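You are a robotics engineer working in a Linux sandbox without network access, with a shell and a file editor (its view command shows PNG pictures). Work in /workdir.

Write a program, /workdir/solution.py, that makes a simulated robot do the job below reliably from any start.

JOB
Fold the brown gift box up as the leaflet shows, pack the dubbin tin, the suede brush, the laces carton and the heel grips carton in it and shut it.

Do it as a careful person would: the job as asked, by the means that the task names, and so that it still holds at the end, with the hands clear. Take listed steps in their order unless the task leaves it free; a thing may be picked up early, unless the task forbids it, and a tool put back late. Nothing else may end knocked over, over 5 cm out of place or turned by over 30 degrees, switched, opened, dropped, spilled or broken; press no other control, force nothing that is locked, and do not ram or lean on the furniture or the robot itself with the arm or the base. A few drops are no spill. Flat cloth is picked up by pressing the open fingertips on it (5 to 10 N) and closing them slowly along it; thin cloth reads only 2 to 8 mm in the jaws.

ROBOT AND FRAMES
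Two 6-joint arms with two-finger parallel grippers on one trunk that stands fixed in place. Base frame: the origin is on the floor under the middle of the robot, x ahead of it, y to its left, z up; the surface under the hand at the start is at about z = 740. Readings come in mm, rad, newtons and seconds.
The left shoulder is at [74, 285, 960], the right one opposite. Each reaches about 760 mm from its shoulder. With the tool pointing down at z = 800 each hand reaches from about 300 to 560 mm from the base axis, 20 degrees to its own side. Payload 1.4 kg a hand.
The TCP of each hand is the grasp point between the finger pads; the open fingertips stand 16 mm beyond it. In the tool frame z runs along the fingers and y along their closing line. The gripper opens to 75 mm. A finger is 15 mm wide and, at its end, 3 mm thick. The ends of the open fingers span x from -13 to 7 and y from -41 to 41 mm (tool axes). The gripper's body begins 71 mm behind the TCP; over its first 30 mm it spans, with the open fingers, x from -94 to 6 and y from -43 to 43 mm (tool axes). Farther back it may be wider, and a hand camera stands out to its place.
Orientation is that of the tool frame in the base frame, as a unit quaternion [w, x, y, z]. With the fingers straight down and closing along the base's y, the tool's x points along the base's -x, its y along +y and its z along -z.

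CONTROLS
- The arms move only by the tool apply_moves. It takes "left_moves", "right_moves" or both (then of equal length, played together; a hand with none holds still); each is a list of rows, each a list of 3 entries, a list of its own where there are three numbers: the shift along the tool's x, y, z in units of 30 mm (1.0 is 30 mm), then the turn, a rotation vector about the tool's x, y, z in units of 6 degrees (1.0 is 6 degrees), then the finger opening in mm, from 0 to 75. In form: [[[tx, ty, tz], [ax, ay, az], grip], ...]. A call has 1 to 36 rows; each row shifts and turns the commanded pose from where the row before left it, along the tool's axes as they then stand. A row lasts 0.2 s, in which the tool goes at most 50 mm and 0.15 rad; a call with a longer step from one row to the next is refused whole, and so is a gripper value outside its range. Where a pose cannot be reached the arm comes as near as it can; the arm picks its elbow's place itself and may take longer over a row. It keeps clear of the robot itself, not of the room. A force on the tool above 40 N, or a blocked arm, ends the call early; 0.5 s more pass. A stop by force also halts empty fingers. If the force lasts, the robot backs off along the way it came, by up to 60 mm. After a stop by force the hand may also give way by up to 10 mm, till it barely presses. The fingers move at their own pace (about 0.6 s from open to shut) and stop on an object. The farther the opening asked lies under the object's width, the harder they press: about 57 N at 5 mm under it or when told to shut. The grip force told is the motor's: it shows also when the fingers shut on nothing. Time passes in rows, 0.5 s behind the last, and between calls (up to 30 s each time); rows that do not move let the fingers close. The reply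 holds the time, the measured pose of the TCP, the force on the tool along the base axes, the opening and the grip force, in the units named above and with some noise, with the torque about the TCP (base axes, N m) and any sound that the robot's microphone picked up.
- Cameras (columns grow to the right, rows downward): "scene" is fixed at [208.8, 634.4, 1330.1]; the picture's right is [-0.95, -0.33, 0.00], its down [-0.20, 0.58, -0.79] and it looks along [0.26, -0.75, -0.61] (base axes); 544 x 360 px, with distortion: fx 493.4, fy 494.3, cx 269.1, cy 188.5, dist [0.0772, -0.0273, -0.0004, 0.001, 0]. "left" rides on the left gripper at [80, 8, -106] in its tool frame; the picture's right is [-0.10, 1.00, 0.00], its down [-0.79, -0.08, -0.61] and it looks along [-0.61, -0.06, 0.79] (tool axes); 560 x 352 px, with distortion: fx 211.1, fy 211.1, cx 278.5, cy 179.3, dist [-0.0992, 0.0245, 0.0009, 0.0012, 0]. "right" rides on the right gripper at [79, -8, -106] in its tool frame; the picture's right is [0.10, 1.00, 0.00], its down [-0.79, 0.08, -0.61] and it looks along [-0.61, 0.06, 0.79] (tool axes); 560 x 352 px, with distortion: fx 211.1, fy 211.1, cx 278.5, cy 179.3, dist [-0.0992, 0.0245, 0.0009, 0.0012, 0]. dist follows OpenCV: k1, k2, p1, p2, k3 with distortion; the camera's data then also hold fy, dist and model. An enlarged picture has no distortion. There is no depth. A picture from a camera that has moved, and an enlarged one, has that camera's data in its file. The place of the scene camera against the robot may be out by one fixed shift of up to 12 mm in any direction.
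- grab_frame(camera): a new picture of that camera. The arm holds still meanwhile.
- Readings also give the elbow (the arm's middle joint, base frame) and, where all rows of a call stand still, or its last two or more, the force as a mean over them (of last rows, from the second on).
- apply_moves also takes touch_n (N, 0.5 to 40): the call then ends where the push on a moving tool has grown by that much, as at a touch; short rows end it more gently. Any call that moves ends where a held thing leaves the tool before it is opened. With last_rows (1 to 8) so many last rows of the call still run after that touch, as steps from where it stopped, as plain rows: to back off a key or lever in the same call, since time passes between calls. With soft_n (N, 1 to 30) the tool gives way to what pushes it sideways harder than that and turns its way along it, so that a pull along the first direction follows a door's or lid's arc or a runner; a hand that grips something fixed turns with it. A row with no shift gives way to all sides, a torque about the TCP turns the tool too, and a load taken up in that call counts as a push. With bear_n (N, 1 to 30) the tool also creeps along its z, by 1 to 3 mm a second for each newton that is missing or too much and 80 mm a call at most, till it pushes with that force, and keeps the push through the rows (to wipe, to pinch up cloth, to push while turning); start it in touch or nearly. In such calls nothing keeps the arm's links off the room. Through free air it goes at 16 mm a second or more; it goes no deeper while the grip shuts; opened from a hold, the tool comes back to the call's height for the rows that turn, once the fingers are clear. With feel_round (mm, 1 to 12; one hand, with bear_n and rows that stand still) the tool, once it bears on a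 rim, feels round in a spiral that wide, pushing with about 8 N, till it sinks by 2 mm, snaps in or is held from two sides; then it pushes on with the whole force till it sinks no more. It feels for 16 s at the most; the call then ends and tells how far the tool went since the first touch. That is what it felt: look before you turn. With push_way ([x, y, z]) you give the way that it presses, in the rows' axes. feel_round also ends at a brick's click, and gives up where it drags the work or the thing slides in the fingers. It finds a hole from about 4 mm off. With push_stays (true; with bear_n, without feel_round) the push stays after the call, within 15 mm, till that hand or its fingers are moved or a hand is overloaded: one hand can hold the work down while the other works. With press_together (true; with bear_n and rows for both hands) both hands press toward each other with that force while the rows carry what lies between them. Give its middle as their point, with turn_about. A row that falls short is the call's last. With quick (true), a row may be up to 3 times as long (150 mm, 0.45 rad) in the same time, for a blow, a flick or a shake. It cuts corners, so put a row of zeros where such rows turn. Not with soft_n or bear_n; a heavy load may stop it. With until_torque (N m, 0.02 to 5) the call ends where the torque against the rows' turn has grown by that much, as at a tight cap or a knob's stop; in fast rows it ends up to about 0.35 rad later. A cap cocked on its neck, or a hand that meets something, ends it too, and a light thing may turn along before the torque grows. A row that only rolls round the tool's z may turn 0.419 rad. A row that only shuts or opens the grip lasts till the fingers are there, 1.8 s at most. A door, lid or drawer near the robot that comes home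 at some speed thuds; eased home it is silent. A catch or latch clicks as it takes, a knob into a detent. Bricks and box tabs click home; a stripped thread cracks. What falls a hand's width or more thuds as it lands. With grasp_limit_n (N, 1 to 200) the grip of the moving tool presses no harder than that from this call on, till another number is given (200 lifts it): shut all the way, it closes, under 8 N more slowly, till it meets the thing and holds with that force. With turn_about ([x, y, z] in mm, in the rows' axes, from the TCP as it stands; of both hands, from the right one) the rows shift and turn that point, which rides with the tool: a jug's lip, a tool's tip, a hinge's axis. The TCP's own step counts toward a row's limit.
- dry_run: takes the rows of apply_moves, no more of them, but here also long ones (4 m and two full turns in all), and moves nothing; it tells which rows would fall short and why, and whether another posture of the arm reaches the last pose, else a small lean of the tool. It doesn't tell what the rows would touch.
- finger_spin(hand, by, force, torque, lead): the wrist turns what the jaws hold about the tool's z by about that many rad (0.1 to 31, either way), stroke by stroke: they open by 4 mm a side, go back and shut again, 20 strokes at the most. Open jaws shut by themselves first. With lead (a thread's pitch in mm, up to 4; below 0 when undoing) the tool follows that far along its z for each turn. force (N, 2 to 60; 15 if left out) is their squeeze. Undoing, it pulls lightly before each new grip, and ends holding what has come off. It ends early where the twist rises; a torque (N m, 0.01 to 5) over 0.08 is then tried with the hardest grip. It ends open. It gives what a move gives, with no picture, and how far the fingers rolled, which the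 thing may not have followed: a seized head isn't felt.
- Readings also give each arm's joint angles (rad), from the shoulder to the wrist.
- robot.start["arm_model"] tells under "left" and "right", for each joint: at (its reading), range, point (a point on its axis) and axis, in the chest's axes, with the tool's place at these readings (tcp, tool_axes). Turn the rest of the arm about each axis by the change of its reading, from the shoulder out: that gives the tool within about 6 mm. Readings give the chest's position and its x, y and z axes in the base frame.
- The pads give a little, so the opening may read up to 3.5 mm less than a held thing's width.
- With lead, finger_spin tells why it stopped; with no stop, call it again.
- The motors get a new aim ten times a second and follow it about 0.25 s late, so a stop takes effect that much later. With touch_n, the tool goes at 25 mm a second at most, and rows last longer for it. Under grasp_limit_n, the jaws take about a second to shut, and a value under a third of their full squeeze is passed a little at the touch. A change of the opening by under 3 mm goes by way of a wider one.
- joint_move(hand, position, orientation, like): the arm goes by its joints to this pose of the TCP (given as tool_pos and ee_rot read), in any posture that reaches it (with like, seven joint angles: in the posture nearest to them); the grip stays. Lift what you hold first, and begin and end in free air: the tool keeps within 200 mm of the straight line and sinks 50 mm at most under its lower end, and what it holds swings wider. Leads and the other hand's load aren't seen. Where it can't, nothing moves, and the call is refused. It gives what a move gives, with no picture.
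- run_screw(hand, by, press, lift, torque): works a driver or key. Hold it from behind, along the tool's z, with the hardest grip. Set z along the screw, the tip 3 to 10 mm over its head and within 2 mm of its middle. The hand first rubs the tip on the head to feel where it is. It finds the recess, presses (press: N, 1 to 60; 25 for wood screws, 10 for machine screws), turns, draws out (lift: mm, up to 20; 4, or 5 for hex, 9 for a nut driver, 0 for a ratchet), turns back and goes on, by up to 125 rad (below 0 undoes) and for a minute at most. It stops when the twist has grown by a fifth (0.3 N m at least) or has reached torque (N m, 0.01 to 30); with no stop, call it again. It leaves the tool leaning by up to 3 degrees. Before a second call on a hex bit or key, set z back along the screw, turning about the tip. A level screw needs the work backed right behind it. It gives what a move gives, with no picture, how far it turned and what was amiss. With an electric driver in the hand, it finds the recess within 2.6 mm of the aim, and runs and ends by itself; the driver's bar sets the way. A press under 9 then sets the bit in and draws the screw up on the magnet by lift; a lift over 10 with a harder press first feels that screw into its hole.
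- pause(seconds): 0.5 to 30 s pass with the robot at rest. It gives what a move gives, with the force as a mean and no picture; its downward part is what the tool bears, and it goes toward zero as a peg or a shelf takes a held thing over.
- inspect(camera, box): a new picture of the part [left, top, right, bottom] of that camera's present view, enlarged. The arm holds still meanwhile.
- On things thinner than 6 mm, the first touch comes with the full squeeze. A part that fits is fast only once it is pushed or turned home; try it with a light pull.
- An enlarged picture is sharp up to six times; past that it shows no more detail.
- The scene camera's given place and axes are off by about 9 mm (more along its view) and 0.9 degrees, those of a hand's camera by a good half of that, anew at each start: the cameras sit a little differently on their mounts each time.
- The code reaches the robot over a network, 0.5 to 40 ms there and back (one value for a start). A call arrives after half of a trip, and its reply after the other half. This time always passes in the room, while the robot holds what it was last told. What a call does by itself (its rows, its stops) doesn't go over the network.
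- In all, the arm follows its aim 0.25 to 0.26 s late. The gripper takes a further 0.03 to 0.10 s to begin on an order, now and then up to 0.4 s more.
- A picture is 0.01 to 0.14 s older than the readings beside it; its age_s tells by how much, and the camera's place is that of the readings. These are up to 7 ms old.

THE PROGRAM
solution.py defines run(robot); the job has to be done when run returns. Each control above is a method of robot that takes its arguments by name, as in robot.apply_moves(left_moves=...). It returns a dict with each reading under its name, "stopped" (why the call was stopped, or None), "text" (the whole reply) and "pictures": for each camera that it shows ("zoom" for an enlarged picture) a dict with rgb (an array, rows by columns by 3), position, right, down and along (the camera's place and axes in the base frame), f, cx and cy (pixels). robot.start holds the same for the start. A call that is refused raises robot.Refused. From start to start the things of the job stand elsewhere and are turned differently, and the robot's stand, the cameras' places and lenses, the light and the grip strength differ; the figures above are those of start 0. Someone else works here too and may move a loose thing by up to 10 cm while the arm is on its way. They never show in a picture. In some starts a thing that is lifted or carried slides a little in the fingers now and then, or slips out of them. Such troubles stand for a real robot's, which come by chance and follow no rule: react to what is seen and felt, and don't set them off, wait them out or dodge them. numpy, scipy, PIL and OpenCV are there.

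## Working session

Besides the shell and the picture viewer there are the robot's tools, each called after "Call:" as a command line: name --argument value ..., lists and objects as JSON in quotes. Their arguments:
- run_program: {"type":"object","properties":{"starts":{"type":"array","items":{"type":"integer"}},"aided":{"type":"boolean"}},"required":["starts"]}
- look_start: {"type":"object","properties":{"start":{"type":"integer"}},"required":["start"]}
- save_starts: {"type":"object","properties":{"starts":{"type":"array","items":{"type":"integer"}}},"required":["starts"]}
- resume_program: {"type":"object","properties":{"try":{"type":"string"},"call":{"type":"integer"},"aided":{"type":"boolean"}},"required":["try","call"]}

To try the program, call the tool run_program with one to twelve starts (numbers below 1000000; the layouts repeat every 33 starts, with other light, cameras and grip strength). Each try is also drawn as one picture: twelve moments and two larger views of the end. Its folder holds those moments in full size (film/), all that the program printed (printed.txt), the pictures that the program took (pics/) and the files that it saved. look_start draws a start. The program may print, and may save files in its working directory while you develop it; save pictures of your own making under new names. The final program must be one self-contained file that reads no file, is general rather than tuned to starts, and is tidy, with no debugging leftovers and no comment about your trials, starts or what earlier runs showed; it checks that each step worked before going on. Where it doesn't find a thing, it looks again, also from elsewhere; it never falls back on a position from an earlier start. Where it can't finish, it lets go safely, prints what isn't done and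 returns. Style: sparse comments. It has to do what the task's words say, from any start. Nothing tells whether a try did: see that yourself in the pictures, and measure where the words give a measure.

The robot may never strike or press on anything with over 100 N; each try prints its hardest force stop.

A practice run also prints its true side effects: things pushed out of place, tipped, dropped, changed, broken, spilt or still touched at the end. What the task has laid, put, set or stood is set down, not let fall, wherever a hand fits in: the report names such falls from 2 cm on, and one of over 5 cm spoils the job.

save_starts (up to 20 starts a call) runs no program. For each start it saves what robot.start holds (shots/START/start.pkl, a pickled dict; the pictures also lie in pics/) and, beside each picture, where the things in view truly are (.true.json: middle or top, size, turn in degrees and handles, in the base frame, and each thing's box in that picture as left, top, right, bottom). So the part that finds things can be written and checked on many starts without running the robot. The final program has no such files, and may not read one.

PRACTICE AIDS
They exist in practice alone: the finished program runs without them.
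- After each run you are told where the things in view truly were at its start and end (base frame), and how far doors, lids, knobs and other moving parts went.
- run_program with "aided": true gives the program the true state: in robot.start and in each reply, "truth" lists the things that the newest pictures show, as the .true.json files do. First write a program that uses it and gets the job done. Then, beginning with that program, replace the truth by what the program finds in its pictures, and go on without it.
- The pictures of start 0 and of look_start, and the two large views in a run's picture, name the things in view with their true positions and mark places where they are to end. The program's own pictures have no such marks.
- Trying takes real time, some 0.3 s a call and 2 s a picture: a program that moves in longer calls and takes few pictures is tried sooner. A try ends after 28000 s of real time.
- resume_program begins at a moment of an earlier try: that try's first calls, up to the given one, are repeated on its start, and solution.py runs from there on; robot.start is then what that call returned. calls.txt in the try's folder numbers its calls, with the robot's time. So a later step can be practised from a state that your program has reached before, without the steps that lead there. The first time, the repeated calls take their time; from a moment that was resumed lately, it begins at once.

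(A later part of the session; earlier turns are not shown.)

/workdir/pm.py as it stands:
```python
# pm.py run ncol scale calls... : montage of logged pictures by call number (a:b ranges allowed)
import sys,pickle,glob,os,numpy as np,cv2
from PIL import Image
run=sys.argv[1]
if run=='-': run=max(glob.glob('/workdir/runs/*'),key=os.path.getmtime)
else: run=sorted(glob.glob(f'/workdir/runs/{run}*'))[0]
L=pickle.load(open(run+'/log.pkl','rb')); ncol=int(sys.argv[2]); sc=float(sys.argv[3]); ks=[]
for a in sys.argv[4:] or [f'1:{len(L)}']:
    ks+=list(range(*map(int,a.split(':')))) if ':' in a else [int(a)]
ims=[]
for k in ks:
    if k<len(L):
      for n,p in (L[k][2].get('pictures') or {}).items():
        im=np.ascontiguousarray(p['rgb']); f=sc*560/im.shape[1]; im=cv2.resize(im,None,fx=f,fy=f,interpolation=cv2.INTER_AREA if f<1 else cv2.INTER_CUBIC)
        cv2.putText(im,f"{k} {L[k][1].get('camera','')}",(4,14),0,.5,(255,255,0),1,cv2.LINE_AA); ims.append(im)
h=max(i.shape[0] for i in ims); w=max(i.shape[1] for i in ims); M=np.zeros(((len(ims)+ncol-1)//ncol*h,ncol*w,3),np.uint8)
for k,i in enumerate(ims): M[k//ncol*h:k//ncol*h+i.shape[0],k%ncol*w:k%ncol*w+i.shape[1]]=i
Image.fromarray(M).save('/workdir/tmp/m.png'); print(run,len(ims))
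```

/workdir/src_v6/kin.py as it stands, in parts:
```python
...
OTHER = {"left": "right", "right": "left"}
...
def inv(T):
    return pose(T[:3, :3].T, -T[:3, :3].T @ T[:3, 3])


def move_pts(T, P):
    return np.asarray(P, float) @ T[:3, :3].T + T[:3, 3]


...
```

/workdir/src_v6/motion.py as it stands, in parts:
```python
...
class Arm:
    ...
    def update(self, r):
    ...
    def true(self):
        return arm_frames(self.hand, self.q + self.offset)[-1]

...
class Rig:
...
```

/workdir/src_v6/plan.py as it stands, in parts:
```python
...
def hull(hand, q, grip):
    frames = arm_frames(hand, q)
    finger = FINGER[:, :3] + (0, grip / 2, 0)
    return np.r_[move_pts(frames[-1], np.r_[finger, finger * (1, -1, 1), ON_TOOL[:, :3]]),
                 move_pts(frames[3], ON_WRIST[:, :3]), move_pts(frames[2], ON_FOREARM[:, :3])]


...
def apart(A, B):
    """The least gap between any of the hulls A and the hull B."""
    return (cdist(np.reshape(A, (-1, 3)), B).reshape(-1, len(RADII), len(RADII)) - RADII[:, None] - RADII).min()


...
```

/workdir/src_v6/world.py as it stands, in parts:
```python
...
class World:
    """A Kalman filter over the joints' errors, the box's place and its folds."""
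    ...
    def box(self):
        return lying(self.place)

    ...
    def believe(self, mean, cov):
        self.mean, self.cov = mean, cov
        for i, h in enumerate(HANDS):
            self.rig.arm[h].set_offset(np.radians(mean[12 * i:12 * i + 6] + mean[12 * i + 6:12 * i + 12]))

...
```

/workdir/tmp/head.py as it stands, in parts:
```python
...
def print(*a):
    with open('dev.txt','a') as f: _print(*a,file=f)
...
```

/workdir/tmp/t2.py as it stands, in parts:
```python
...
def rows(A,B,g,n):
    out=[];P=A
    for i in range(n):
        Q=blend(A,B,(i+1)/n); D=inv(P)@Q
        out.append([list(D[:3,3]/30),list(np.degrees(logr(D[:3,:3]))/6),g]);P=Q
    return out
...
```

```bash
cd /workdir && for s in 113 117 118 121 127; do echo == $s; awk '/CKPT fold-left-back-ear/{f=1} /CKPT roll/{f=0} f' runs/082_start$s/dev.txt | grep -vE "look|outcomes|cpu|most|CKPT" | sed 's/ Rbe=[0-9]*//; s/ Lbe=[0-9]*//; s/box\[[^ ]* [^ ]* [^ ]*//' | cut -c1-170 | head -40; done
```

```text
== 113
way rim 11.0 left 1 0 [-110.5  -18.     1.5]
   measure rim 0 -> 3 13.0 3.9
   rest 0 foot 21 slant -2.0 span 0.8 outward -0.5 6.2
377 tipped at [-95.7 -17.6  -3.3] err [-6.3  0.4 -6.3] F [-0.5  1.6 23.8] w 50.7 0.0  wt=10 Rfe=84 Lfe=83 Rs=82 Ls=85
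   measure rim 10 -> 9 12.5 8.1
way front left 8.5 {'flip': 1, 'lean': 0} [45.  0.  3.] [-0.6  0.  -0.8]
393 swept at [-26.6  -1.   66.7] err [13.9 -1.   1.5] F [-5.5 -7.6  4.3] w 32.0 0.5  iw=12 wt=48 fw=91 Lfe=99 Rfe=98 Rs=82
   STOP 401 stopped in row 4 (left hand): the force on the tool passed its limit at 40 
403 pressed at [-70.6  19.3   4.3] err [-28.3  19.3 -37.2] F [-3.1  1.3 16.2] w 29.1 0.7  fw=39 wt=28 iw=2 Lfe=83 Rfe=84 Rs=81
405 tuck at [-65.4  12.9   0.3] err [-22.9  12.9  -6.2] F [-8.9 -5.1 23. ] w 28.3 8.8  fw=55 wt=37 iw=2 Lfe=84 Rfe=84 Rs=81 Ls=84
409 squeezed at [-66.3  13.7  13.9] err [-2.3 13.7  2.4] F [3.4 7.4 0.3] w 2.1 57.1  fw=90 wt=9 iw=-4 Lfe=90 Rfe=90 Ls=83 Rs=80
way front left 7.2 {'flip': 1, 'lean': 10} [45.  0.  3.] [-0.6  0.  -0.8]
426 pressed at [-50.6   0.3  39.6] err [-8.3  0.3 -1.9] F [-4.4 -0.  27.5] w 30.2 2.0  wt=73 iw=10 fw=92 Lfe=113 Rfe=112 Rs=85
428 pressed at [-49.4   2.6  41.2] err [-10.9   2.6  -0.3] F [-6.6 -2.  26.3] w 33.5 1.8  wt=76 iw=10 fw=92 Lfe=114 Rfe=112 Rs=86
430 pressed at [-48.9   2.9  40.3] err [-15.1   2.9  -1.2] F [-7.9 -4.3 26.1] w 38.7 1.1  wt=79 fw=92 iw=10 Lfe=114 Rfe=113 Rs=87
439 pressed at [-48.2  -2.6   6. ] err [ -6.   -2.6 -35.5] F [ 1.8  2.9 13.2] w 28.9 0.8  fw=90 iw=56 wt=98 Lfe=91 Rfe=91 Rs=92 Ls=92
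441 tuck at [-43.8  -2.9  -0.9] err [-1.3 -2.9 -7.4] F [-4.9 -2.6 22.9] w 27.3 0.2  iw=57 fw=88 wt=98 Lfe=90 Rfe=90 Rs=92 Ls=92
445 squeezed at [-65.6  -0.7   3.8] err [-1.6 -0.7 -7.7] F [ 4.4  6.4 -0.2] w 8.6 56.6  fw=90 iw=110 wt=71 Lfe=90 Rfe=90 Rs=88
447 dragged at [-66.3  -2.    1.3] err [-2.3 -2.  -3.2] F [-1.4 -4.2 12.7] w 8.3 56.9  fw=90 iw=109 wt=71 Lfe=90 Rfe=90 Rs=88
way rim 10.0 left -1 0 [-61.3   0.    1.5]
459 seated at [-60.6  -3.4  41.2] err [ 0.7 -3.4 -5.3] F [-1.3 -1.1 26.4] w 0.0 43.9  wt=90 iw=89 fw=90 Rfe=90 Lfe=90 Rs=89 Ls=89 heard: click, click
== 117
way rim 11.0 left 1 0 [-110.5  -18.     1.5]
   measure rim 0 -> 0 9.4 3.8
   rest 0 foot 21 slant -2.0 span 0.5 outward -1.8 8.7
362 tipped at [-98.  -16.   -5.4] err [-8.6  2.  -8.4] F [-4.4 -3.1 23.4] w 38.8 0.0  wt=8 iw=-1 Rfe=83 Lfe=82 Rs=83 Ls=82
   measure rim 10 -> 9 11.2 9.1
way front left 8.4 {'flip': 1, 'lean': 0} [45.  0.  3.] [-0.6  0.  -0.8]
378 swept at [-29.    5.3  67.7] err [11.6  5.3  2.5] F [-5.8 -8.4  5.2] w 32.2 0.1  iw=12 wt=46 fw=92 Lfe=103 Rfe=104 Rs=82 Ls=80
387 pressed at [-58.6  13.    6.4] err [-16.4  13.  -35.1] F [-2.   2.5 19.7] w 28.5 0.1  fw=44 wt=37 iw=6 Lfe=83 Rfe=84 Rs=80 Ls=79
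   STOP 388 stopped in row 11 (left hand): the held thing left the tool; the commanded 
390 tuck at [-60.1  12.4   1.3] err [-17.6  12.4  -5.2] F [-8.6 -5.6 25.1] w 27.9 5.5  fw=54 wt=45 iw=8 Lfe=83 Rfe=84 Rs=80 Ls=79
394 squeezed at [-64.   14.1  16.1] err [ 0.  14.1  4.6] F [1.5 4.7 1.8] w 2.5 27.5  fw=87 wt=10 iw=-5 Lfe=89 Rfe=89 Ls=79 Rs=80
way front left 2.4 {'flip': 1, 'lean': 10} [ 45. -50.   3.] [-0.4 -0.4 -0.8]
412 pressed at [-45.8  -7.8  40.9] err [-3.6 -7.8 -0.6] F [-3.3  0.6 28.2] w 29.4 2.6  wt=70 iw=7 fw=93 Rs=83 Lfe=115 Rfe=115 Ls=83
414 pressed at [-45.4  -5.7  42.3] err [-6.9 -5.7  0.8] F [-6.  -1.6 28.2] w 33.8 2.0  wt=74 fw=92 iw=7 Rs=84 Lfe=116 Rfe=116 Ls=84
416 pressed at [-44.8  -5.1  42.4] err [-11.   -5.1   0.9] F [-7.8 -3.8 27.6] w 38.1 2.1  wt=76 fw=92 iw=6 Rs=85 Lfe=116 Rfe=116 Ls=85
424 pressed at [-41.6  -9.9   7.5] err [  0.6  -9.9 -34. ] F [ 3.5  3.9 14.3] w 29.1 0.7  fw=90 iw=57 wt=98 Rfe=90 Rs=91 Lfe=90 Ls=91
426 tuck at [-35.1 -10.3  -0.4] err [  7.4 -10.3  -6.9] F [-4.1 -3.4 22.7] w 27.3 0.1  iw=57 fw=90 wt=98 Rfe=90 Rs=91 Lfe=90 Ls=91
430 squeezed at [-61.   -5.2   4.9] err [ 3.  -5.2 -6.6] F [ 6.   5.7 -5.1] w 8.4 57.5  fw=90 iw=110 wt=70 Rfe=90 Rs=90 Lfe=90 Ls=90
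432 dragged at [-61.3  -6.7   1.6] err [ 2.7 -6.7 -2.9] F [-1.3 -4.6 11.9] w 9.3 10.4  fw=90 iw=106 wt=75 Rfe=90 Rs=90 Lfe=90 Ls=90
way rim 10.0 left -1 0 [-61.3   0.    1.5]
444 seated at [-60.8  -2.7  40.9] err [ 0.5 -2.7 -5.6] F [-2.2 -3.3 24.3] w 0.0 43.6  wt=91 iw=88 fw=89 Rfe=90 Lfe=90 Rs=89 Ls=89 heard: click, click
== 118
way rim 10.4 left 1 10 [-110.5    0.     1.5]
   measure rim 0 -> -3 9.4 7.8
   rest 0 foot 21 slant -2.0 span 1.1 outward -1.6 6.4
347 tipped at [-104.3   -5.2   -3.6] err [-14.9  -5.2  -6.6] F [-2.8  1.2 25.2] w 43.4 9.9  iw=12 wt=26 Lfe=70 Rfe=84 Ls=84 Rs=83
   measure rim 10 -> 6 8.8 3.8
way front left 8.4 {'flip': 1, 'lean': 0} [45.  0.  3.] [-0.6  0.  -0.8]
363 swept at [-25.2   2.7  67. ] err [15.4  2.7  1.8] F [ -7.6 -10.3   4. ] w 32.5 0.1  iw=13 wt=48 fw=93 Lfe=104 Rfe=110 Rs=82 Ls=78
372 pressed at [-36.3  24.7  53.7] err [ 5.9 24.7 12.2] F [-2.5  0.6 31.9] w 28.7 0.0  iw=-5 wt=22 fw=92 Lfe=96 Ls=74 Rs=81 Rfe=98
   STOP 373 stopped in row 2 (left hand): the force on the tool passed its limit at 40 
375 pressed at [-55.2  17.    8.7] err [-16.8  17.  -32.8] F [-3.1 -2.9  9.8] w 32.8 0.4  fw=45 wt=33 iw=3 Lfe=70 Rfe=84 Rs=81 Ls=73
   STOP 376 stopped in row 11 (left hand): the held thing left the tool; the commanded 
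378 tuck at [-62.1  11.6   3. ] err [-19.6  11.6  -3.5] F [-4.8  0.7 24.8] w 28.7 12.0  fw=54 wt=37 iw=1 Lfe=75 Rfe=84 Rs=81 Ls=72
382 squeezed at [-64.1  14.1  15.8] err [-0.1 14.1  4.3] F [6.3 9.9 2.3] w 2.2 53.1  fw=89 wt=9 iw=-5 Lfe=90 Rfe=89 Rs=80 Ls=71
way front left 6.7 {'flip': 1, 'lean': 10} [45.  0.  3.] [-0.6  0.  -0.8]
399 pressed at [-53.3  -9.   41.1] err [-11.1  -9.   -0.4] F [-4.8  1.3 30.5] w 29.6 1.9  wt=62 iw=3 fw=97 Lfe=123 Rfe=131 Rs=77 Ls=76
401 pressed at [-51.2  -6.7  42.5] err [-12.7  -6.7   1. ] F [-7.7 -5.  28.6] w 32.9 1.6  wt=64 fw=97 iw=3 Lfe=125 Rfe=128 Rs=76 Ls=77
403 pressed at [-51.   -6.6  42.1] err [-17.3  -6.6   0.6] F [-8.8 -5.1 29.4] w 38.0 1.0  wt=65 fw=97 iw=2 Lfe=126 Rfe=128 Rs=76 Ls=77
412 pressed at [-51.4  -9.6  39.8] err [-9.2 -9.6 -1.7] F [-3.9  0.4 28.7] w 29.8 1.7  wt=76 iw=8 fw=92 Lfe=111 Rfe=111 Rs=85 Ls=85
414 pressed at [-49.4  -7.1  41.2] err [-11.   -7.1  -0.3] F [-6.9 -3.3 26.3] w 33.1 1.8  wt=79 fw=92 iw=8 Lfe=111 Rfe=112 Rs=86 Ls=86
416 pressed at [-49.   -6.9  39.8] err [-15.3  -6.9  -1.7] F [-6.2 -3.1 26.9] w 38.4 1.6  wt=89 fw=92 iw=6 Lfe=112 Rfe=112 Rs=91 Ls=91
425 pressed at [-45.7  -6.8   7.7] err [ -3.5  -6.8 -33.8] F [ 4.4  4.8 14.5] w 29.5 1.2  fw=90 iw=56 wt=98 Lfe=90 Rfe=91 Rs=91 Ls=91
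427 tuck at [-39.   -7.4   2.6] err [ 3.5 -7.4 -3.9] F [-4.7 -3.5 23.8] w 27.7 0.0  iw=57 fw=90 wt=98 Lfe=90 Rfe=90 Rs=91 Ls=91
431 squeezed at [-63.2  -3.    5.9] err [ 0.8 -3.  -5.6] F [ 4.   5.2 -0.5] w 8.4 53.0  fw=90 iw=110 wt=70 Lfe=90 Rfe=90 Rs=88 Ls=88
433 dragged at [-63.7  -4.1   3.5] err [ 0.3 -4.1 -1. ] F [ 1.8  2.3 14.6] w 9.2 9.4  fw=90 iw=101 wt=79 Lfe=90 Rfe=90 Rs=88 Ls=88
way rim 10.0 left -1 0 [-61.3   0.    1.5]
445 seated at [-57.1  -4.7  40.7] err [ 4.2 -4.7 -5.8] F [-0.3  1.4 25.3] w 0.0 40.7  wt=91 iw=88 fw=90 Lfe=90 Rfe=90 Ls=89 Rs=89 heard: click, click
== 121
way rim 11.2 left 1 0 [-110.5    0.     1.5]
   measure rim 0 -> 0 7.2 1.8
   rest 0 foot 21 slant -2.0 span 1.6 outward -1.0 7.0
337 tipped at [-102.2    1.2   -2.8] err [-12.8   1.2  -5.8] F [-1.2 -0.8 23.5] w 43.5 14.6  iw=13 wt=24 Lfe=72 Rfe=84 Ls=83 Rs=84
   measure rim 10 -> 6 9.7 0.3
way front left 8.1 {'flip': 1, 'lean': 0} [45.  0.  3.] [-0.6  0.  -0.8]
353 swept at [-29.9   0.   71.2] err [10.7  0.   6. ] F [-6.2 -7.9  6.6] w 32.3 0.8  iw=16 wt=36 fw=92 Lfe=99 Rfe=108 Rs=83 Ls=77
362 pressed at [-59.6   8.4   6.1] err [-17.3   8.4 -35.4] F [-2.9  3.8 15.5] w 29.0 0.0  fw=43 wt=29 iw=8 Lfe=82 Rfe=84 Rs=82 Ls=78
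   STOP 363 stopped in row 8 (left hand): the held thing left the tool; the commanded p
365 tuck at [-60.3   6.6   1.7] err [-17.8   6.6  -4.8] F [-9.3 -8.9 24.7] w 28.4 9.3  fw=53 wt=38 iw=9 Lfe=82 Rfe=84 Rs=82 Ls=78
369 squeezed at [-64.    9.2  16. ] err [-0.   9.2  4.5] F [1.5 4.6 1.6] w 2.2 51.7  fw=88 wt=6 Lfe=89 Rfe=89 Rs=82 Ls=78
way front left 2.6 {'flip': 1, 'lean': 10} [ 45. -50.   3.] [-0.4 -0.4 -0.8]
search [(3, 0.32), (2, 0.32), (-21, 0.18), (2, 0.32), (-13, 0.2), (0, 0.3)] [ 429.     3.2 -100.1]
381 trouble at [-122.    -2.3   74.1] err [-2.5 -2.3 -2.4] F [ 0.8 -0.6  2.4] w 29.1 0.0  iw=5 Rs=82 wt=20 fw=48 Rfe=84 Lfe=82
search [(34, 0.39), (33, 0.38), (-59, 0.19), (-56, 0.22), (-3, 0.41), (27, 0.37), (25, 0.37), (28, 0.37)] [ 424.5    1.8 -100.1]
search [(104, 0.47), (21, 0.44), (81, 0.45), (103, 0.47), (104, 0.47), (28, 0.44), (-47, 0.24), (99, 0.47), (98, 0.45)] [ 422.9   -4.7 -100.2]
way front left 0.7 {'flip': 1, 'lean': 0} [45.  0.  3.] [-0.6  0.  -0.8]
406 pressed at [-47.   -0.2  42.8] err [-4.8 -0.2  1.3] F [-2.   3.5 27.2] w 29.8 3.0  wt=68 iw=12 fw=93 Lfe=115 Rfe=117 Rs=82
408 pressed at [-46.2   1.5  43.6] err [-7.8  1.5  2.1] F [-5.1 -0.9 26.1] w 33.3 2.1  wt=70 iw=12 fw=92 Lfe=116 Rfe=117 Rs=84
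410 pressed at [-46.1   1.8  43.3] err [-12.3   1.8   1.8] F [-6.3 -4.6 25.3] w 38.6 1.3  wt=73 fw=92 iw=12 Lfe=116 Rfe=118 Rs=84
419 pressed at [-42.8   0.    6.9] err [ -0.6   0.  -34.6] F [ 1.1  3.9 16.2] w 28.6 0.2  fw=91 iw=55 wt=98 Lfe=91 Rfe=91 Rs=91 Ls=91
   STOP 420 stopped in row 11 (left hand): the held thing left the tool; the commanded 
422 tuck at [-38.7  -0.5   0.4] err [ 3.8 -0.5 -6.1] F [-5.1 -4.5 25. ] w 27.3 0.1  iw=57 fw=89 wt=97 Lfe=90 Rfe=90 Rs=91 Ls=91
426 squeezed at [-65.3   1.9   5.2] err [-1.3  1.9 -6.3] F [ 4.3 10.2 -1.7] w 8.5 44.5  fw=90 iw=108 wt=72 Lfe=90 Rfe=90 Rs=88
428 dragged at [-64.9   0.9   2. ] err [-0.9  0.9 -2.5] F [ 1.5  2.8 14.4] w 9.2 8.5  fw=90 iw=106 wt=74 Lfe=90 Rfe=90 Rs=88
way rim 10.0 left -1 0 [-61.3   0.    1.5]
442 seated at [-62.2  -4.7  39.4] err [-0.9 -4.7 -7.1] F [ 0.4 -0.7 24.2] w 0.0 40.1  wt=90 iw=89 fw=90 Rfe=90 Lfe=90 Rs=89 Ls=89 heard: click, click
== 127
way rim 11.0 left 1 0 [-110.5  -18.     1.5]
   measure rim 0 -> 0 7.0 2.6
   rest 0 foot 21 slant -2.0 span 3.2 outward 0.2 8.0
297 tipped at [-89.5 -12.5   1.7] err [-0.1  5.5 -1.3] F [-4.4 -2.  26.8] w 61.8 9.3  iw=15 wt=33 Rfe=84 Lfe=82 Rs=84 Ls=85
   measure rim 12 -> 12 11.1 6.0
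way front left 8.4 {'flip': 1, 'lean': 0} [45.  0.  3.] [-0.6  0.  -0.8]
313 swept at [-28.9   1.3  63.2] err [11.7  1.3 -1.9] F [-5.1 -8.5  4.1] w 32.6 0.5  iw=14 wt=53 fw=91 Lfe=98 Rfe=97 Rs=83 Ls=83
322 pressed at [-50.9   6.8  44. ] err [-8.7  6.8  2.5] F [-5.5  2.5 28.4] w 29.6 1.4  wt=72 iw=10 fw=92 Lfe=110 Rfe=111 Rs=84 Ls=84
324 pressed at [-50.3   8.1  42.9] err [-11.8   8.1   1.4] F [-7.1 -3.5 29.1] w 32.9 1.9  wt=75 fw=92 iw=10 Lfe=111 Rfe=112 Rs=86 Ls=86
326 pressed at [-49.6   9.1  44.2] err [-15.8   9.1   2.7] F [-8.5 -4.5 27.5] w 38.1 0.9  wt=78 fw=92 iw=10 Lfe=111 Rfe=112 Rs=87 Ls=87
335 pressed at [-44.8   2.4   8.6] err [ -2.6   2.4 -32.9] F [ 2.   4.6 15.2] w 29.2 3.1  fw=90 iw=57 wt=98 Lfe=90 Rfe=91 Rs=91 Ls=91
   STOP 336 stopped in row 11 (left hand): the held thing left the tool; the commanded 
338 tuck at [-39.    2.    1.8] err [ 3.5  2.  -4.7] F [-6.1 -4.3 23.2] w 29.2 13.7  iw=69 fw=87 wt=82 Lfe=89 Rfe=89 Ls=90 Rs=89
342 squeezed at [-65.3   3.4   5.6] err [-1.3  3.4 -5.9] F [ 3.9  3.9 -1.9] w 8.5 44.2  fw=90 iw=111 wt=69 Lfe=90 Rfe=90 Rs=88 Ls=88
344 dragged at [-64.8   3.1   3.1] err [-0.8  3.1 -1.4] F [-0.4 -3.5 13.7] w 9.2 9.4  fw=90 iw=107 wt=73 Lfe=90 Rfe=90 Rs=88 Ls=88
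way rim 10.0 left -1 0 [-61.3   0.    1.5]
358 seated at [-62.6  -5.   41.5] err [-1.3 -5.  -5. ] F [-0.8 -3.1 26.6] w 0.0 41.9  wt=90 iw=89 fw=90 Rfe=90 Lfe=90 Rs=89 Ls=89 heard: click, click
```

```bash
cd /workdir && cat src/motion.py && cat tmp/s1.py && cat dev.py | head -60
```

```text
# ---------------------------------------------------------------- motion

STIFF = vec(80, 80, 80, 10, 10, 10)                 # N m / rad
STICK = np.radians([0.3, 1.15, 1.0, 1.5, 1.4, 1.7])  # lag of each joint behind its aim, from friction
TIP = 16.0


class Trouble(Exception):
    pass


def jacobian(hand, q, point):
    s = SIDE[hand]
    axes = (-s * EZ, EY, EY, EY, s * EX, s * EZ)
    return np.array([np.cross(F[:3, :3] @ a, point - F[:3, 3]) for F, a in zip(arm_frames(hand, q), axes)]).T


def strain(hand, q, step):
    """How far the joints' aims have to lead for the step's force, and how far the tool's would; it counts as blocked at 150."""
    if not step.force.any():
        return 0 * q, 0.0
    J = jacobian(hand, q, move_pts(step.T, step.at))
    turns = J.T @ step.force / 1000 / STIFF
    lead = np.linalg.norm(J @ turns)
    return turns * min(1, 118 / lead), lead


class Step:
    """One row: the tool's true pose, the opening, and the force that the tool is to exert at a point of it."""

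    def __init__(self, T, grip, force=(0, 0, 0), at=(0, 0, TIP)):
        self.T, self.grip, self.force, self.at = T, float(grip), np.array(force, float), np.array(at, float)

    def moved(self, T):
        return Step(T @ self.T, self.grip, T[:3, :3] @ self.force, self.at)

    def slack(self, lift=0.0):
        return Step(pose(p=lift * EZ) @ self.T, self.grip, at=self.at)

    def toward(self, other, t):
        return Step(blend(self.T, other.T, t), self.grip + t * (other.grip - self.grip),
                    self.force + t * (other.force - self.force), self.at + t * (other.at - self.at))


class Arm:
    def __init__(self, hand, reading):
        self.hand = hand
        self.offset = np.zeros(6)  # true joint angles less the read ones
        self.mount, self.mount_quality = None, 0.0
        self.update(reading)
        self.resync(75)
        self.travel = np.zeros(6)
        self.aim, self.sure = self.read.copy(), True  # the commanded pose, and whether it is known for sure

    def resync(self, grip):
        """Makes the pose that the tool has got to its goal."""
        self.q_goal, self.goal = self.q.copy(), Step(self.true(), grip)
        self.way, self.trim = np.zeros(6), np.zeros(6)

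    def update(self, r):
        h = self.hand
        w, x, y, z = r[h + "_ee_rot"]
        self.q = np.array(r[h + "_joint angles"])[[0, 1, 3, 4, 5, 6]]
        self.read = pose(Rotation.from_quat([x, y, z, w]).as_matrix(), r[h + "_tool_pos"])
        self.q += joints_for(h, self.read)[0] - self.q if abs(joints_for(h, self.read)[0] - self.q).max() < 0.02 else 0
        self.width = r[h + "_gripper_width"]
        self.force = np.array(r[h + "_ft_force"])

    def true(self):
        return arm_frames(self.hand, self.q + self.offset)[-1]

    def set_offset(self, offset):
        self.offset = offset
        self.goal = Step(arm_frames(self.hand, self.q_goal + offset)[-1], self.goal.grip, self.goal.force, self.goal.at)

    def room(self, T):
        """How far the joints stay from their limits at a true pose of the tool."""
        q, room = joints_for(self.hand, T)
        q = q - self.offset
        return min(room + 0.05, (q - LOW).min(), (HIGH - q).min())

    def aim_for(self, step):
        """The pose to command so that friction and the wanted force leave the tool at the step's pose."""
        q = joints_for(self.hand, step.T)[0] - self.offset
        self.way = np.clip(self.way + (q - self.q_goal) / math.radians(0.12), -1, 1)
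        self.travel += abs(q - self.q_goal)
        self.trim *= np.exp(-abs(q - self.q_goal) / math.radians(8))
        self.q_goal, self.goal = q, step
        q = q + STICK * self.way + self.trim + strain(self.hand, q + self.offset, step)[0]
        return arm_frames(self.hand, np.clip(q, LOW + 0.01, HIGH - 0.01))[-1]


class Rig:
    def __init__(self, robot):
        self.robot = robot
        self.arm = {h: Arm(h, robot.start) for h in HANDS}
        self.last = robot.start
        self.clicks, self.lost_at = 0, None

    def note(self, reading):
        self.last = reading
        self.clicks += str(reading.get("heard")).count("click")
        for arm in self.arm.values():
            arm.update(reading)
            if reading["stopped"]:
                arm.aim, arm.sure = arm.read.copy(), False

    def play(self, left=None, right=None, **options):
        paths = {h: p for h, p in (("left", left), ("right", right)) if p}
        count = max(len(p) for p in paths.values())
        for h, path in paths.items():
            if min(self.arm[h].room(s.T) for s in path) < -0.005:
                raise Trouble(f"the {h} hand cannot reach")
        pressing = max(np.linalg.norm(s.force) for p in paths.values() for s in p) > 15
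        aims = {h: [(self.arm[h].aim_for(s), s.grip) for s in p + p[-1:] * (count - len(p))] for h, p in paths.items()}
        self.follow(aims, options, 2 * pressing)

    def follow(self, aims, options, again=0, stride=48):
        """Sends the hands through their lists of (aim, opening). Goes on where the card springs from the fingers,
        and again times more gently where friction adds up with an intended press to a stop."""
        count = len(next(iter(aims.values())))
        both = {h: aims.get(h, [(arm.aim, arm.goal.grip)] * count) for h, arm in self.arm.items()}
        rows, origin = {h: [] for h in aims}, []
        for k in range(count):
            parts = max(math.ceil(max(d / stride, a / 8.3, 0.01)) for d, a in (gap(self.arm[h].aim, aims[h][k][0]) for h in aims))
            origin += [k] * parts
            for h in aims:
                arm, first, (aim, grip) = self.arm[h], self.arm[h].aim, aims[h][k]
                for i in range(parts):
                    T = blend(first, aim, (i + 1) / parts)
                    D, arm.aim = inv(arm.aim) @ T, T
                    rows[h].append([(D[:3, 3] / 30).round(7).tolist(), (np.degrees(logr(D[:3, :3])) / 6).round(7).tolist(), min(max(grip, 0), 75)])
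        for k in range(0, len(origin), 36):
            self.note(self.robot.apply_moves(**{h + "_moves": r[k:k + 36] for h, r in rows.items()}, **options))
            why = self.last["stopped"]
            why and print("   STOP", self.robot.n, why[:75])  #dev
            slipped = why and "left the tool" in why
            if slipped or why and "force" in why and again > 0:
                self.lost_at = {h: arm.true() for h, arm in self.arm.items()}
                row = re.search(r"row (\d+)", why)
                done = origin[min(k + (int(row.group(1)) if row else 36), len(origin) - 1)]
                return self.follow({h: a[done:] for h, a in both.items()}, options, again - (not slipped), stride if slipped else 16)
            if why:
                raise Trouble(why)
            for h, short in re.findall(r"(left|right) hand out of reach[^:]*: row ([\d, ]*\d)", self.last["text"]):
                print("   SHORT", self.robot.n, h, short, len(origin), re.findall(r"out of reach.*?\((.*)", self.last["text"])[0][:70])  #dev
                self.arm[h].sure = False
                if k + int(short.split(",")[-1]) == len(origin):
                    self.arm[h].aim = self.arm[h].read.copy()
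                    raise Trouble(f"the {h} hand falls short")

    def realign(self, hand):
        """In free air: commands the aim outright where a stop has left doubt about it."""
        arm = self.arm[hand]
        if not arm.sure:
            x, y, z, w = Rotation.from_matrix(arm.aim[:3, :3]).as_quat().tolist()
            with suppress(self.robot.Refused):
                self.note(self.robot.joint_move(hand=hand, position=arm.aim[:3, 3].tolist(), orientation=[w, x, y, z],
                                                like=self.last[hand + "_joint angles"]))
                arm.sure = not self.last["stopped"]

    def line(self, hand, *steps, speed=30.0, turn=6.0):
        """Rows from the arm's present goal through the steps."""
        out, a = [], self.arm[hand].goal
        for b in steps:
            d, ang = gap(a.T, b.T)
            n = math.ceil(max(d / speed, ang / turn, np.linalg.norm(b.force - a.force) / 4, 1))
            out += [a.toward(b, (i + 1) / n) for i in range(n)]
            a = b
        return out

    def go(self, hand, *steps, **pace):
        return self.play(**{hand: self.line(hand, *steps, **pace)})

    def grip(self, hand, width, limit):
        arm = self.arm[hand]
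        arm.goal = Step(arm.goal.T, width, arm.goal.force, arm.goal.at)
        self.follow({hand: [(arm.aim, float(width))]}, {"grasp_limit_n": limit})

    def wait(self, seconds):
        self.note(self.robot.pause(seconds=seconds))
        if self.last["stopped"]:
            raise Trouble(self.last["stopped"])

    def settle(self, hand, within=0.8, tries=3):
        """In free air: takes out what the joints have fallen short of the goal."""
        arm = self.arm[hand]
        for _ in range(tries):
            if np.linalg.norm(move_pts(arm.true(), arm.goal.at) - move_pts(arm.goal.T, arm.goal.at)) < within:
                return
            miss = arm.q_goal - arm.q
            far = abs(miss) > np.radians([0.05, 0.05, 0.05, 0.12, 0.12, 0.3])
            turned = far & (miss * arm.way < 0)
            arm.trim = np.where(turned, -(arm.trim + miss), np.where(far, arm.trim + miss, arm.trim))
            arm.way = np.where(far, np.sign(miss), arm.way)
            self.play(**{hand: [arm.goal]})
from lib import *
TN={'front':'front wall','rim':'wall top','inner':'inner wall','back':'back wall','lid':'lid','flap':'lid flap'}
for _s,_n in((1,'left'),(-1,'right')):
    TN['side',_s]=_n+' side'; TN['front ear',_s]=_n+' front ear'; TN['back ear',_s]=_n+' back ear'; TN['wing',_s]=_n+' lid wing'
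class R: pass
def worlds(run):
    """yields (call, hand, view, W before the picture, truth dict)"""
    L=pickle.load(open(run+'/log.pkl','rb')); M=pickle.load(open(run+'/meta.pkl','rb')); last=None
    for i,(n,kw,r,C) in enumerate(L):
        if 'left_tool_pos' in r: last=r
        if i in M:
            m=M[i]; h=kw['camera']; rob=R(); rob.start=last; rig=Rig(rob); W=World(rig,(0,0,0)); W.believe(m['mean'].copy(),m['cov'].copy()); rig.arm[h].mount=m['mount']
            v=View(r['pictures'][h]); v.mask=np.unpackbits(m['mask'])[:v.rgb.shape[0]*v.rgb.shape[1]].reshape(v.rgb.shape[:2])
            T={t['name']:t for t in r.get('truth') or []}
            yield i,h,v,W,{k:T['brown gift box '+n]['now'] for k,n in TN.items() if 'brown gift box '+n in T},T
if __name__=='__main__':
  out=[]
  for run in sys.argv[1:]:
    for i,h,v,W,A,T in worlds(glob.glob(f'runs/{run}*')[0]):
        names=[k for k in A if W.cov[27+FOLDS.index(k),27+FOLDS.index(k)]>60]
        if not names or not W.take(h,v): continue
        for k in names:
            t0=time.time(); a,val=scan_fold(v,inv(W.box)@W.camera(h),W.angles,k,-6,120); j=val.argmax(); second=val[abs(a-a[j])>14].max()
            print(run[4:],i,h[0],TN[k],'true',round(A[k]),'fit',round(W.angles[k]),'scan',a[j],round(val[j],1),'2nd',round(second,1),'at true',round(val[abs(a-A[k]).argmin()],1))
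"""Development harness: logs every call."""
import pickle, atexit, time
import numpy as np
np.set_printoptions(precision=1,suppress=True,linewidth=170)
class Logged:
    def __init__(s,robot):
        s.r=robot; s.start=robot.start; s.Refused=robot.Refused; s.log=[('start',{},robot.start,None)]; s.extra=None; s.n=0; s.n0=0; s.meta={}
    def __getattr__(s,name):
        f=getattr(s.r,name)
        def call(**kw):
            s.n+=1
            r=f(**kw)
            s.log.append((name,kw,r,s.extra() if s.extra else None)); return r
        return call
    def save(s): pickle.dump([('skip',{},{},None)]*s.n0+s.log,open('log.pkl','wb')); pickle.dump(s.meta,open('meta.pkl','wb'))
def true_box(truth,pose,rot,EZ):
    b=[t for t in truth if t['name']=='brown gift box']
    if not b: return None
    b=b[0]
    return pose(rot(EZ,b['yaw']+90),(b['centre'][0],b['centre'][1],740))
SHORT={'left side':'Ls','right side':'Rs','left front ear':'Lfe','right front ear':'Rfe','left back ear':'Lbe','right back ear':'Rbe','front wall':'fw','wall top':'wt','inner wall':'iw','back wall':'bw','lid':'lid','lid flap':'flap','left lid wing':'Lw','right lid wing':'Rw'}
def tsum(r):
    out=[]
    for t in r.get('truth') or []:
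        n=t['name']
        if n=='brown gift box': out.append(f"box{[int(x) for x in t['centre']]}y{t['yaw']+90:.0f}t{t['tilt']}")
        elif n.startswith('brown') and 'now' in t and abs(t['now'])>0.5: out.append(f"{SHORT[n[15:]]}={t['now']:.0f}")
    return ' '.join(out)
```

```bash
cd /workdir && cat > tmp/tr.py <<'E'
from lib import *
run=glob.glob(f'runs/{sys.argv[1]}*')[0]; a,b=int(sys.argv[2]),int(sys.argv[3]); h=sys.argv[4] if len(sys.argv)>4 else 'left'
L=pickle.load(open(run+'/log.pkl','rb')); M=pickle.load(open(run+'/meta.pkl','rb'))
m=M[max(k for k in M if k<=a)]; rob=type('R',(),{})(); rob.start=L[0][2]; rig=Rig(rob); W=World(rig,(0,0,0)); W.believe(m['mean'].copy(),m['cov'].copy())
for i in range(a,b+1):
    n,kw,r,C=L[i]
    if 'left_tool_pos' not in r or n=='grab_frame': continue
    arm=rig.arm[h]; arm.update(r); T=inv(W.box)@arm.true(); rows=kw.get(h+'_moves') or []
    o=rig.arm[OTHER[h]]; o.update(r); d=apart(hull(h,arm.q+arm.offset,arm.width),hull(OTHER[h],o.q+o.offset,o.width))
    print(i,n,len(rows),'grip',rows and round(rows[-1][2],2),kw.get('grasp_limit_n',''),'tip',move_pts(T,(0,0,16)),'z',T[:3,2].round(2).tolist(),'q',np.degrees(arm.q).round().astype(int).tolist(),'F',arm.force@W.box[:3,:3],'w',arm.width,r[h+'_grip_force'],'apart',round(d),(r['stopped'] or '')[:60])
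E
./py tmp/tr.py 082_start117 377 394; echo; ./py tmp/tr.py 082_start127 312 322; echo;  ./py tmp/tr.py 082_start98 369 375;  ./py tmp/tr.py 082_start117 428 433
```

```text
377 apply_moves 33 grip 32.0  tip [-14.1   7.   66.9] z [0.22, 0.02, -0.97] q [35, 55, 60, 57, 79, 27] F [-5.8 -8.4  5.2] w 32.2 0.1 apart 52 
379 pause 0 grip []  tip [-13.5   7.2  65.5] z [0.22, 0.03, -0.97] q [35, 55, 60, 56, 79, 27] F [-3.8 -5.   5.6] w 32.2 0.4 apart 51 
380 apply_moves 12 grip 32.0  tip [-125.2   -2.5   76.4] z [0.2, -0.02, -0.98] q [23, 47, 73, 58, 79, 13] F [ 0.6 -0.2 -3.9] w 32.2 0.1 apart 161 
381 apply_moves 3 grip 29.0  tip [-143.8   -2.7   52.1] z [0.32, -0.01, -0.95] q [18, 47, 80, 50, 72, 9] F [-1.4 -0.5  5.6] w 28.8 0.0 apart 179 
382 apply_moves 1 grip 29.0  tip [-143.8   -2.6   50.8] z [0.32, -0.01, -0.95] q [18, 47, 80, 50, 71, 9] F [-2.7 -4.9  7.3] w 28.5 0.0 apart 179 
383 apply_moves 1 grip 29.0  tip [-140.8   -3.    50.3] z [0.33, -0.01, -0.94] q [18, 47, 80, 49, 71, 10] F [-6.  -0.7  9.2] w 28.5 0.1 apart 176 
384 apply_moves 1 grip 29.0  tip [-136.3   -2.4   49.2] z [0.34, -0.02, -0.94] q [19, 47, 80, 49, 70, 10] F [ -6.6 -12.4   6.7] w 28.5 0.1 apart 171 
385 apply_moves 20 grip 29.0  tip [-72.4  14.5   0.6] z [0.24, 0.05, -0.97] q [28, 56, 75, 41, 78, 20] F [-2.1  5.7 13.4] w 28.8 0.6 apart 99 
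386 apply_moves 9 grip 29.0  tip [-73.6  13.7  -1.3] z [0.23, 0.06, -0.97] q [28, 55, 76, 40, 78, 21] F [-2.   2.5 19.7] w 28.5 0.1 apart 100 
388 apply_moves 11 grip 27.0  tip [-76.7  14.5   4.2] z [-0.07, 0.04, -1.0] q [34, 62, 60, 56, 95, 26] F [4.  8.2 3. ] w 24.5 1.7 apart 77 stopped in row 11 (left hand): the held thing left the tool;
389 apply_moves 2 grip 27.0  tip [-74.6  13.1  -2. ] z [-0.07, 0.05, -1.0] q [34, 62, 62, 54, 95, 26] F [-8.6 -5.6 25.1] w 27.9 5.5 apart 75 
391 pause 0 grip []  tip [-74.5  13.3  -1.9] z [-0.07, 0.05, -1.0] q [34, 62, 61, 55, 95, 26] F [-7.9 -3.6 26. ] w 27.9 5.6 apart 74 
392 apply_moves 15 grip 0.0 25 tip [-64.9  15.1  11.9] z [0.02, 0.06, -1.0] q [34, 59, 64, 52, 90, 24] F [1.7 2.8 2.4] w 2.5 28.0 apart 74 
393 apply_moves 5 grip 0.0 200 tip [-64.9  15.1  11.9] z [0.02, 0.06, -1.0] q [34, 59, 64, 52, 90, 24] F [1.5 4.7 1.8] w 2.5 27.5 apart 74 

312 apply_moves 33 grip 32.0  tip [-13.5   2.1  65.8] z [0.24, -0.0, -0.97] q [31, 47, 77, 52, 76, 23] F [-5.1 -8.5  4.1] w 32.6 0.5 apart 52 
314 pause 0 grip []  tip [-13.4   2.3  65. ] z [0.24, -0.01, -0.97] q [31, 47, 76, 52, 76, 23] F [-4.9 -7.3  5.5] w 32.6 0.1 apart 52 
315 apply_moves 12 grip 32.0  tip [-121.4   -5.3   81.1] z [0.23, -0.03, -0.97] q [19, 40, 85, 56, 76, 7] F [ 0.3  0.1 -3.9] w 32.2 0.1 apart 160 
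316 apply_moves 3 grip 29.0  tip [-132.5    1.3   48.7] z [0.36, 0.01, -0.93] q [14, 43, 90, 46, 68, 3] F [0.5 1.  1.6] w 29.2 0.1 apart 169 
317 apply_moves 1 grip 29.0  tip [-131.7   -0.6   48.7] z [0.35, -0.0, -0.94] q [14, 43, 90, 47, 68, 3] F [ 0.2 -6.6  1.4] w 29.2 0.0 apart 168 
318 apply_moves 1 grip 29.0  tip [-133.    -3.5   49.1] z [0.34, -0.01, -0.94] q [14, 43, 90, 48, 69, 4] F [-0.2 -9.4  0.6] w 29.2 0.1 apart 169 
319 apply_moves 1 grip 29.0  tip [-133.4    1.7   51.9] z [0.34, -0.0, -0.94] q [14, 43, 89, 48, 69, 4] F [-0.1 -9.7  1.3] w 29.2 0.0 apart 170 
320 apply_moves 21 grip 29.0  tip [-64.    9.3  42.4] z [0.32, 0.02, -0.95] q [23, 45, 86, 44, 71, 15] F [-6.2  1.3 24.1] w 29.6 1.5 apart 102 
321 apply_moves 9 grip 29.0  tip [-64.8   6.9  38.1] z [0.32, 0.02, -0.95] q [23, 45, 87, 42, 71, 15] F [-5.5  2.5 28.4] w 29.6 1.4 apart 101 

369 apply_moves 15 grip 0.0 25 tip [-60.9   0.1   3.1] z [0.02, 0.01, -1.0] q [37, 67, 51, 59, 88, 27] F [ 1.1  2.2 -1.9] w 21.2 19.7 apart 67 
370 apply_moves 5 grip 0.0 200 tip [-65.6   0.1   3.6] z [0.0, 0.0, -1.0] q [36, 67, 51, 60, 89, 27] F [ 5.1 10.8 -1.6] w 8.7 27.4 apart 71 
372 apply_moves 16 grip 8.1 12 tip [-66.4  -0.4  -0.3] z [-0.0, -0.0, -1.0] q [36, 68, 50, 59, 89, 27] F [-1.1 -3.4 13.7] w 8.7 28.1 apart 71 
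374 apply_moves 19 grip 30.0 200 tip [-68.6   3.2  86.1] z [-0.0, 0.01, -1.0] q [36, 64, 39, 75, 90, 26] F [ -4.9 -10.1  -1.1] w 29.7 0.0 apart 97 
375 apply_moves 0 grip []  tip [-70.    0.7  86.4] z [-0.01, 0.0, -1.0] q [36, 63, 39, 75, 90, 26] F [-4.8 -9.  -1.3] w 29.7 0.0 apart 72 
428 apply_moves 15 grip 0.0 25 tip [-58.2  -2.1   1.6] z [0.02, 0.15, -0.99] q [37, 52, 79, 39, 93, 27] F [ 4.9  6.9 -3.7] w 18.0 20.2 apart 57 
429 apply_moves 5 grip 0.0 200 tip [-62.6  -2.    1.7] z [0.01, 0.15, -0.99] q [37, 52, 79, 39, 94, 26] F [ 6.   5.7 -5.1] w 8.4 57.5 apart 59 
431 apply_moves 16 grip 7.8 12 tip [-62.9  -3.5  -1.7] z [0.01, 0.14, -0.99] q [37, 52, 79, 39, 94, 26] F [-1.2 -4.6 11.9] w 9.3 10.4 apart 58 
433 apply_moves 19 grip 30.0 200 tip [-66.5   0.7  84.6] z [-0.0, 0.15, -0.99] q [36, 46, 71, 54, 94, 25] F [ 0.4 -0.5 -3.2] w 30.1 0.1 apart 48 
```

```bash
cd /workdir && ./py pm.py 082_start117 3 1 378 387 390 412 416 424 2>&1 | tail -1
```

```text
/workdir/runs/082_start117 6
```

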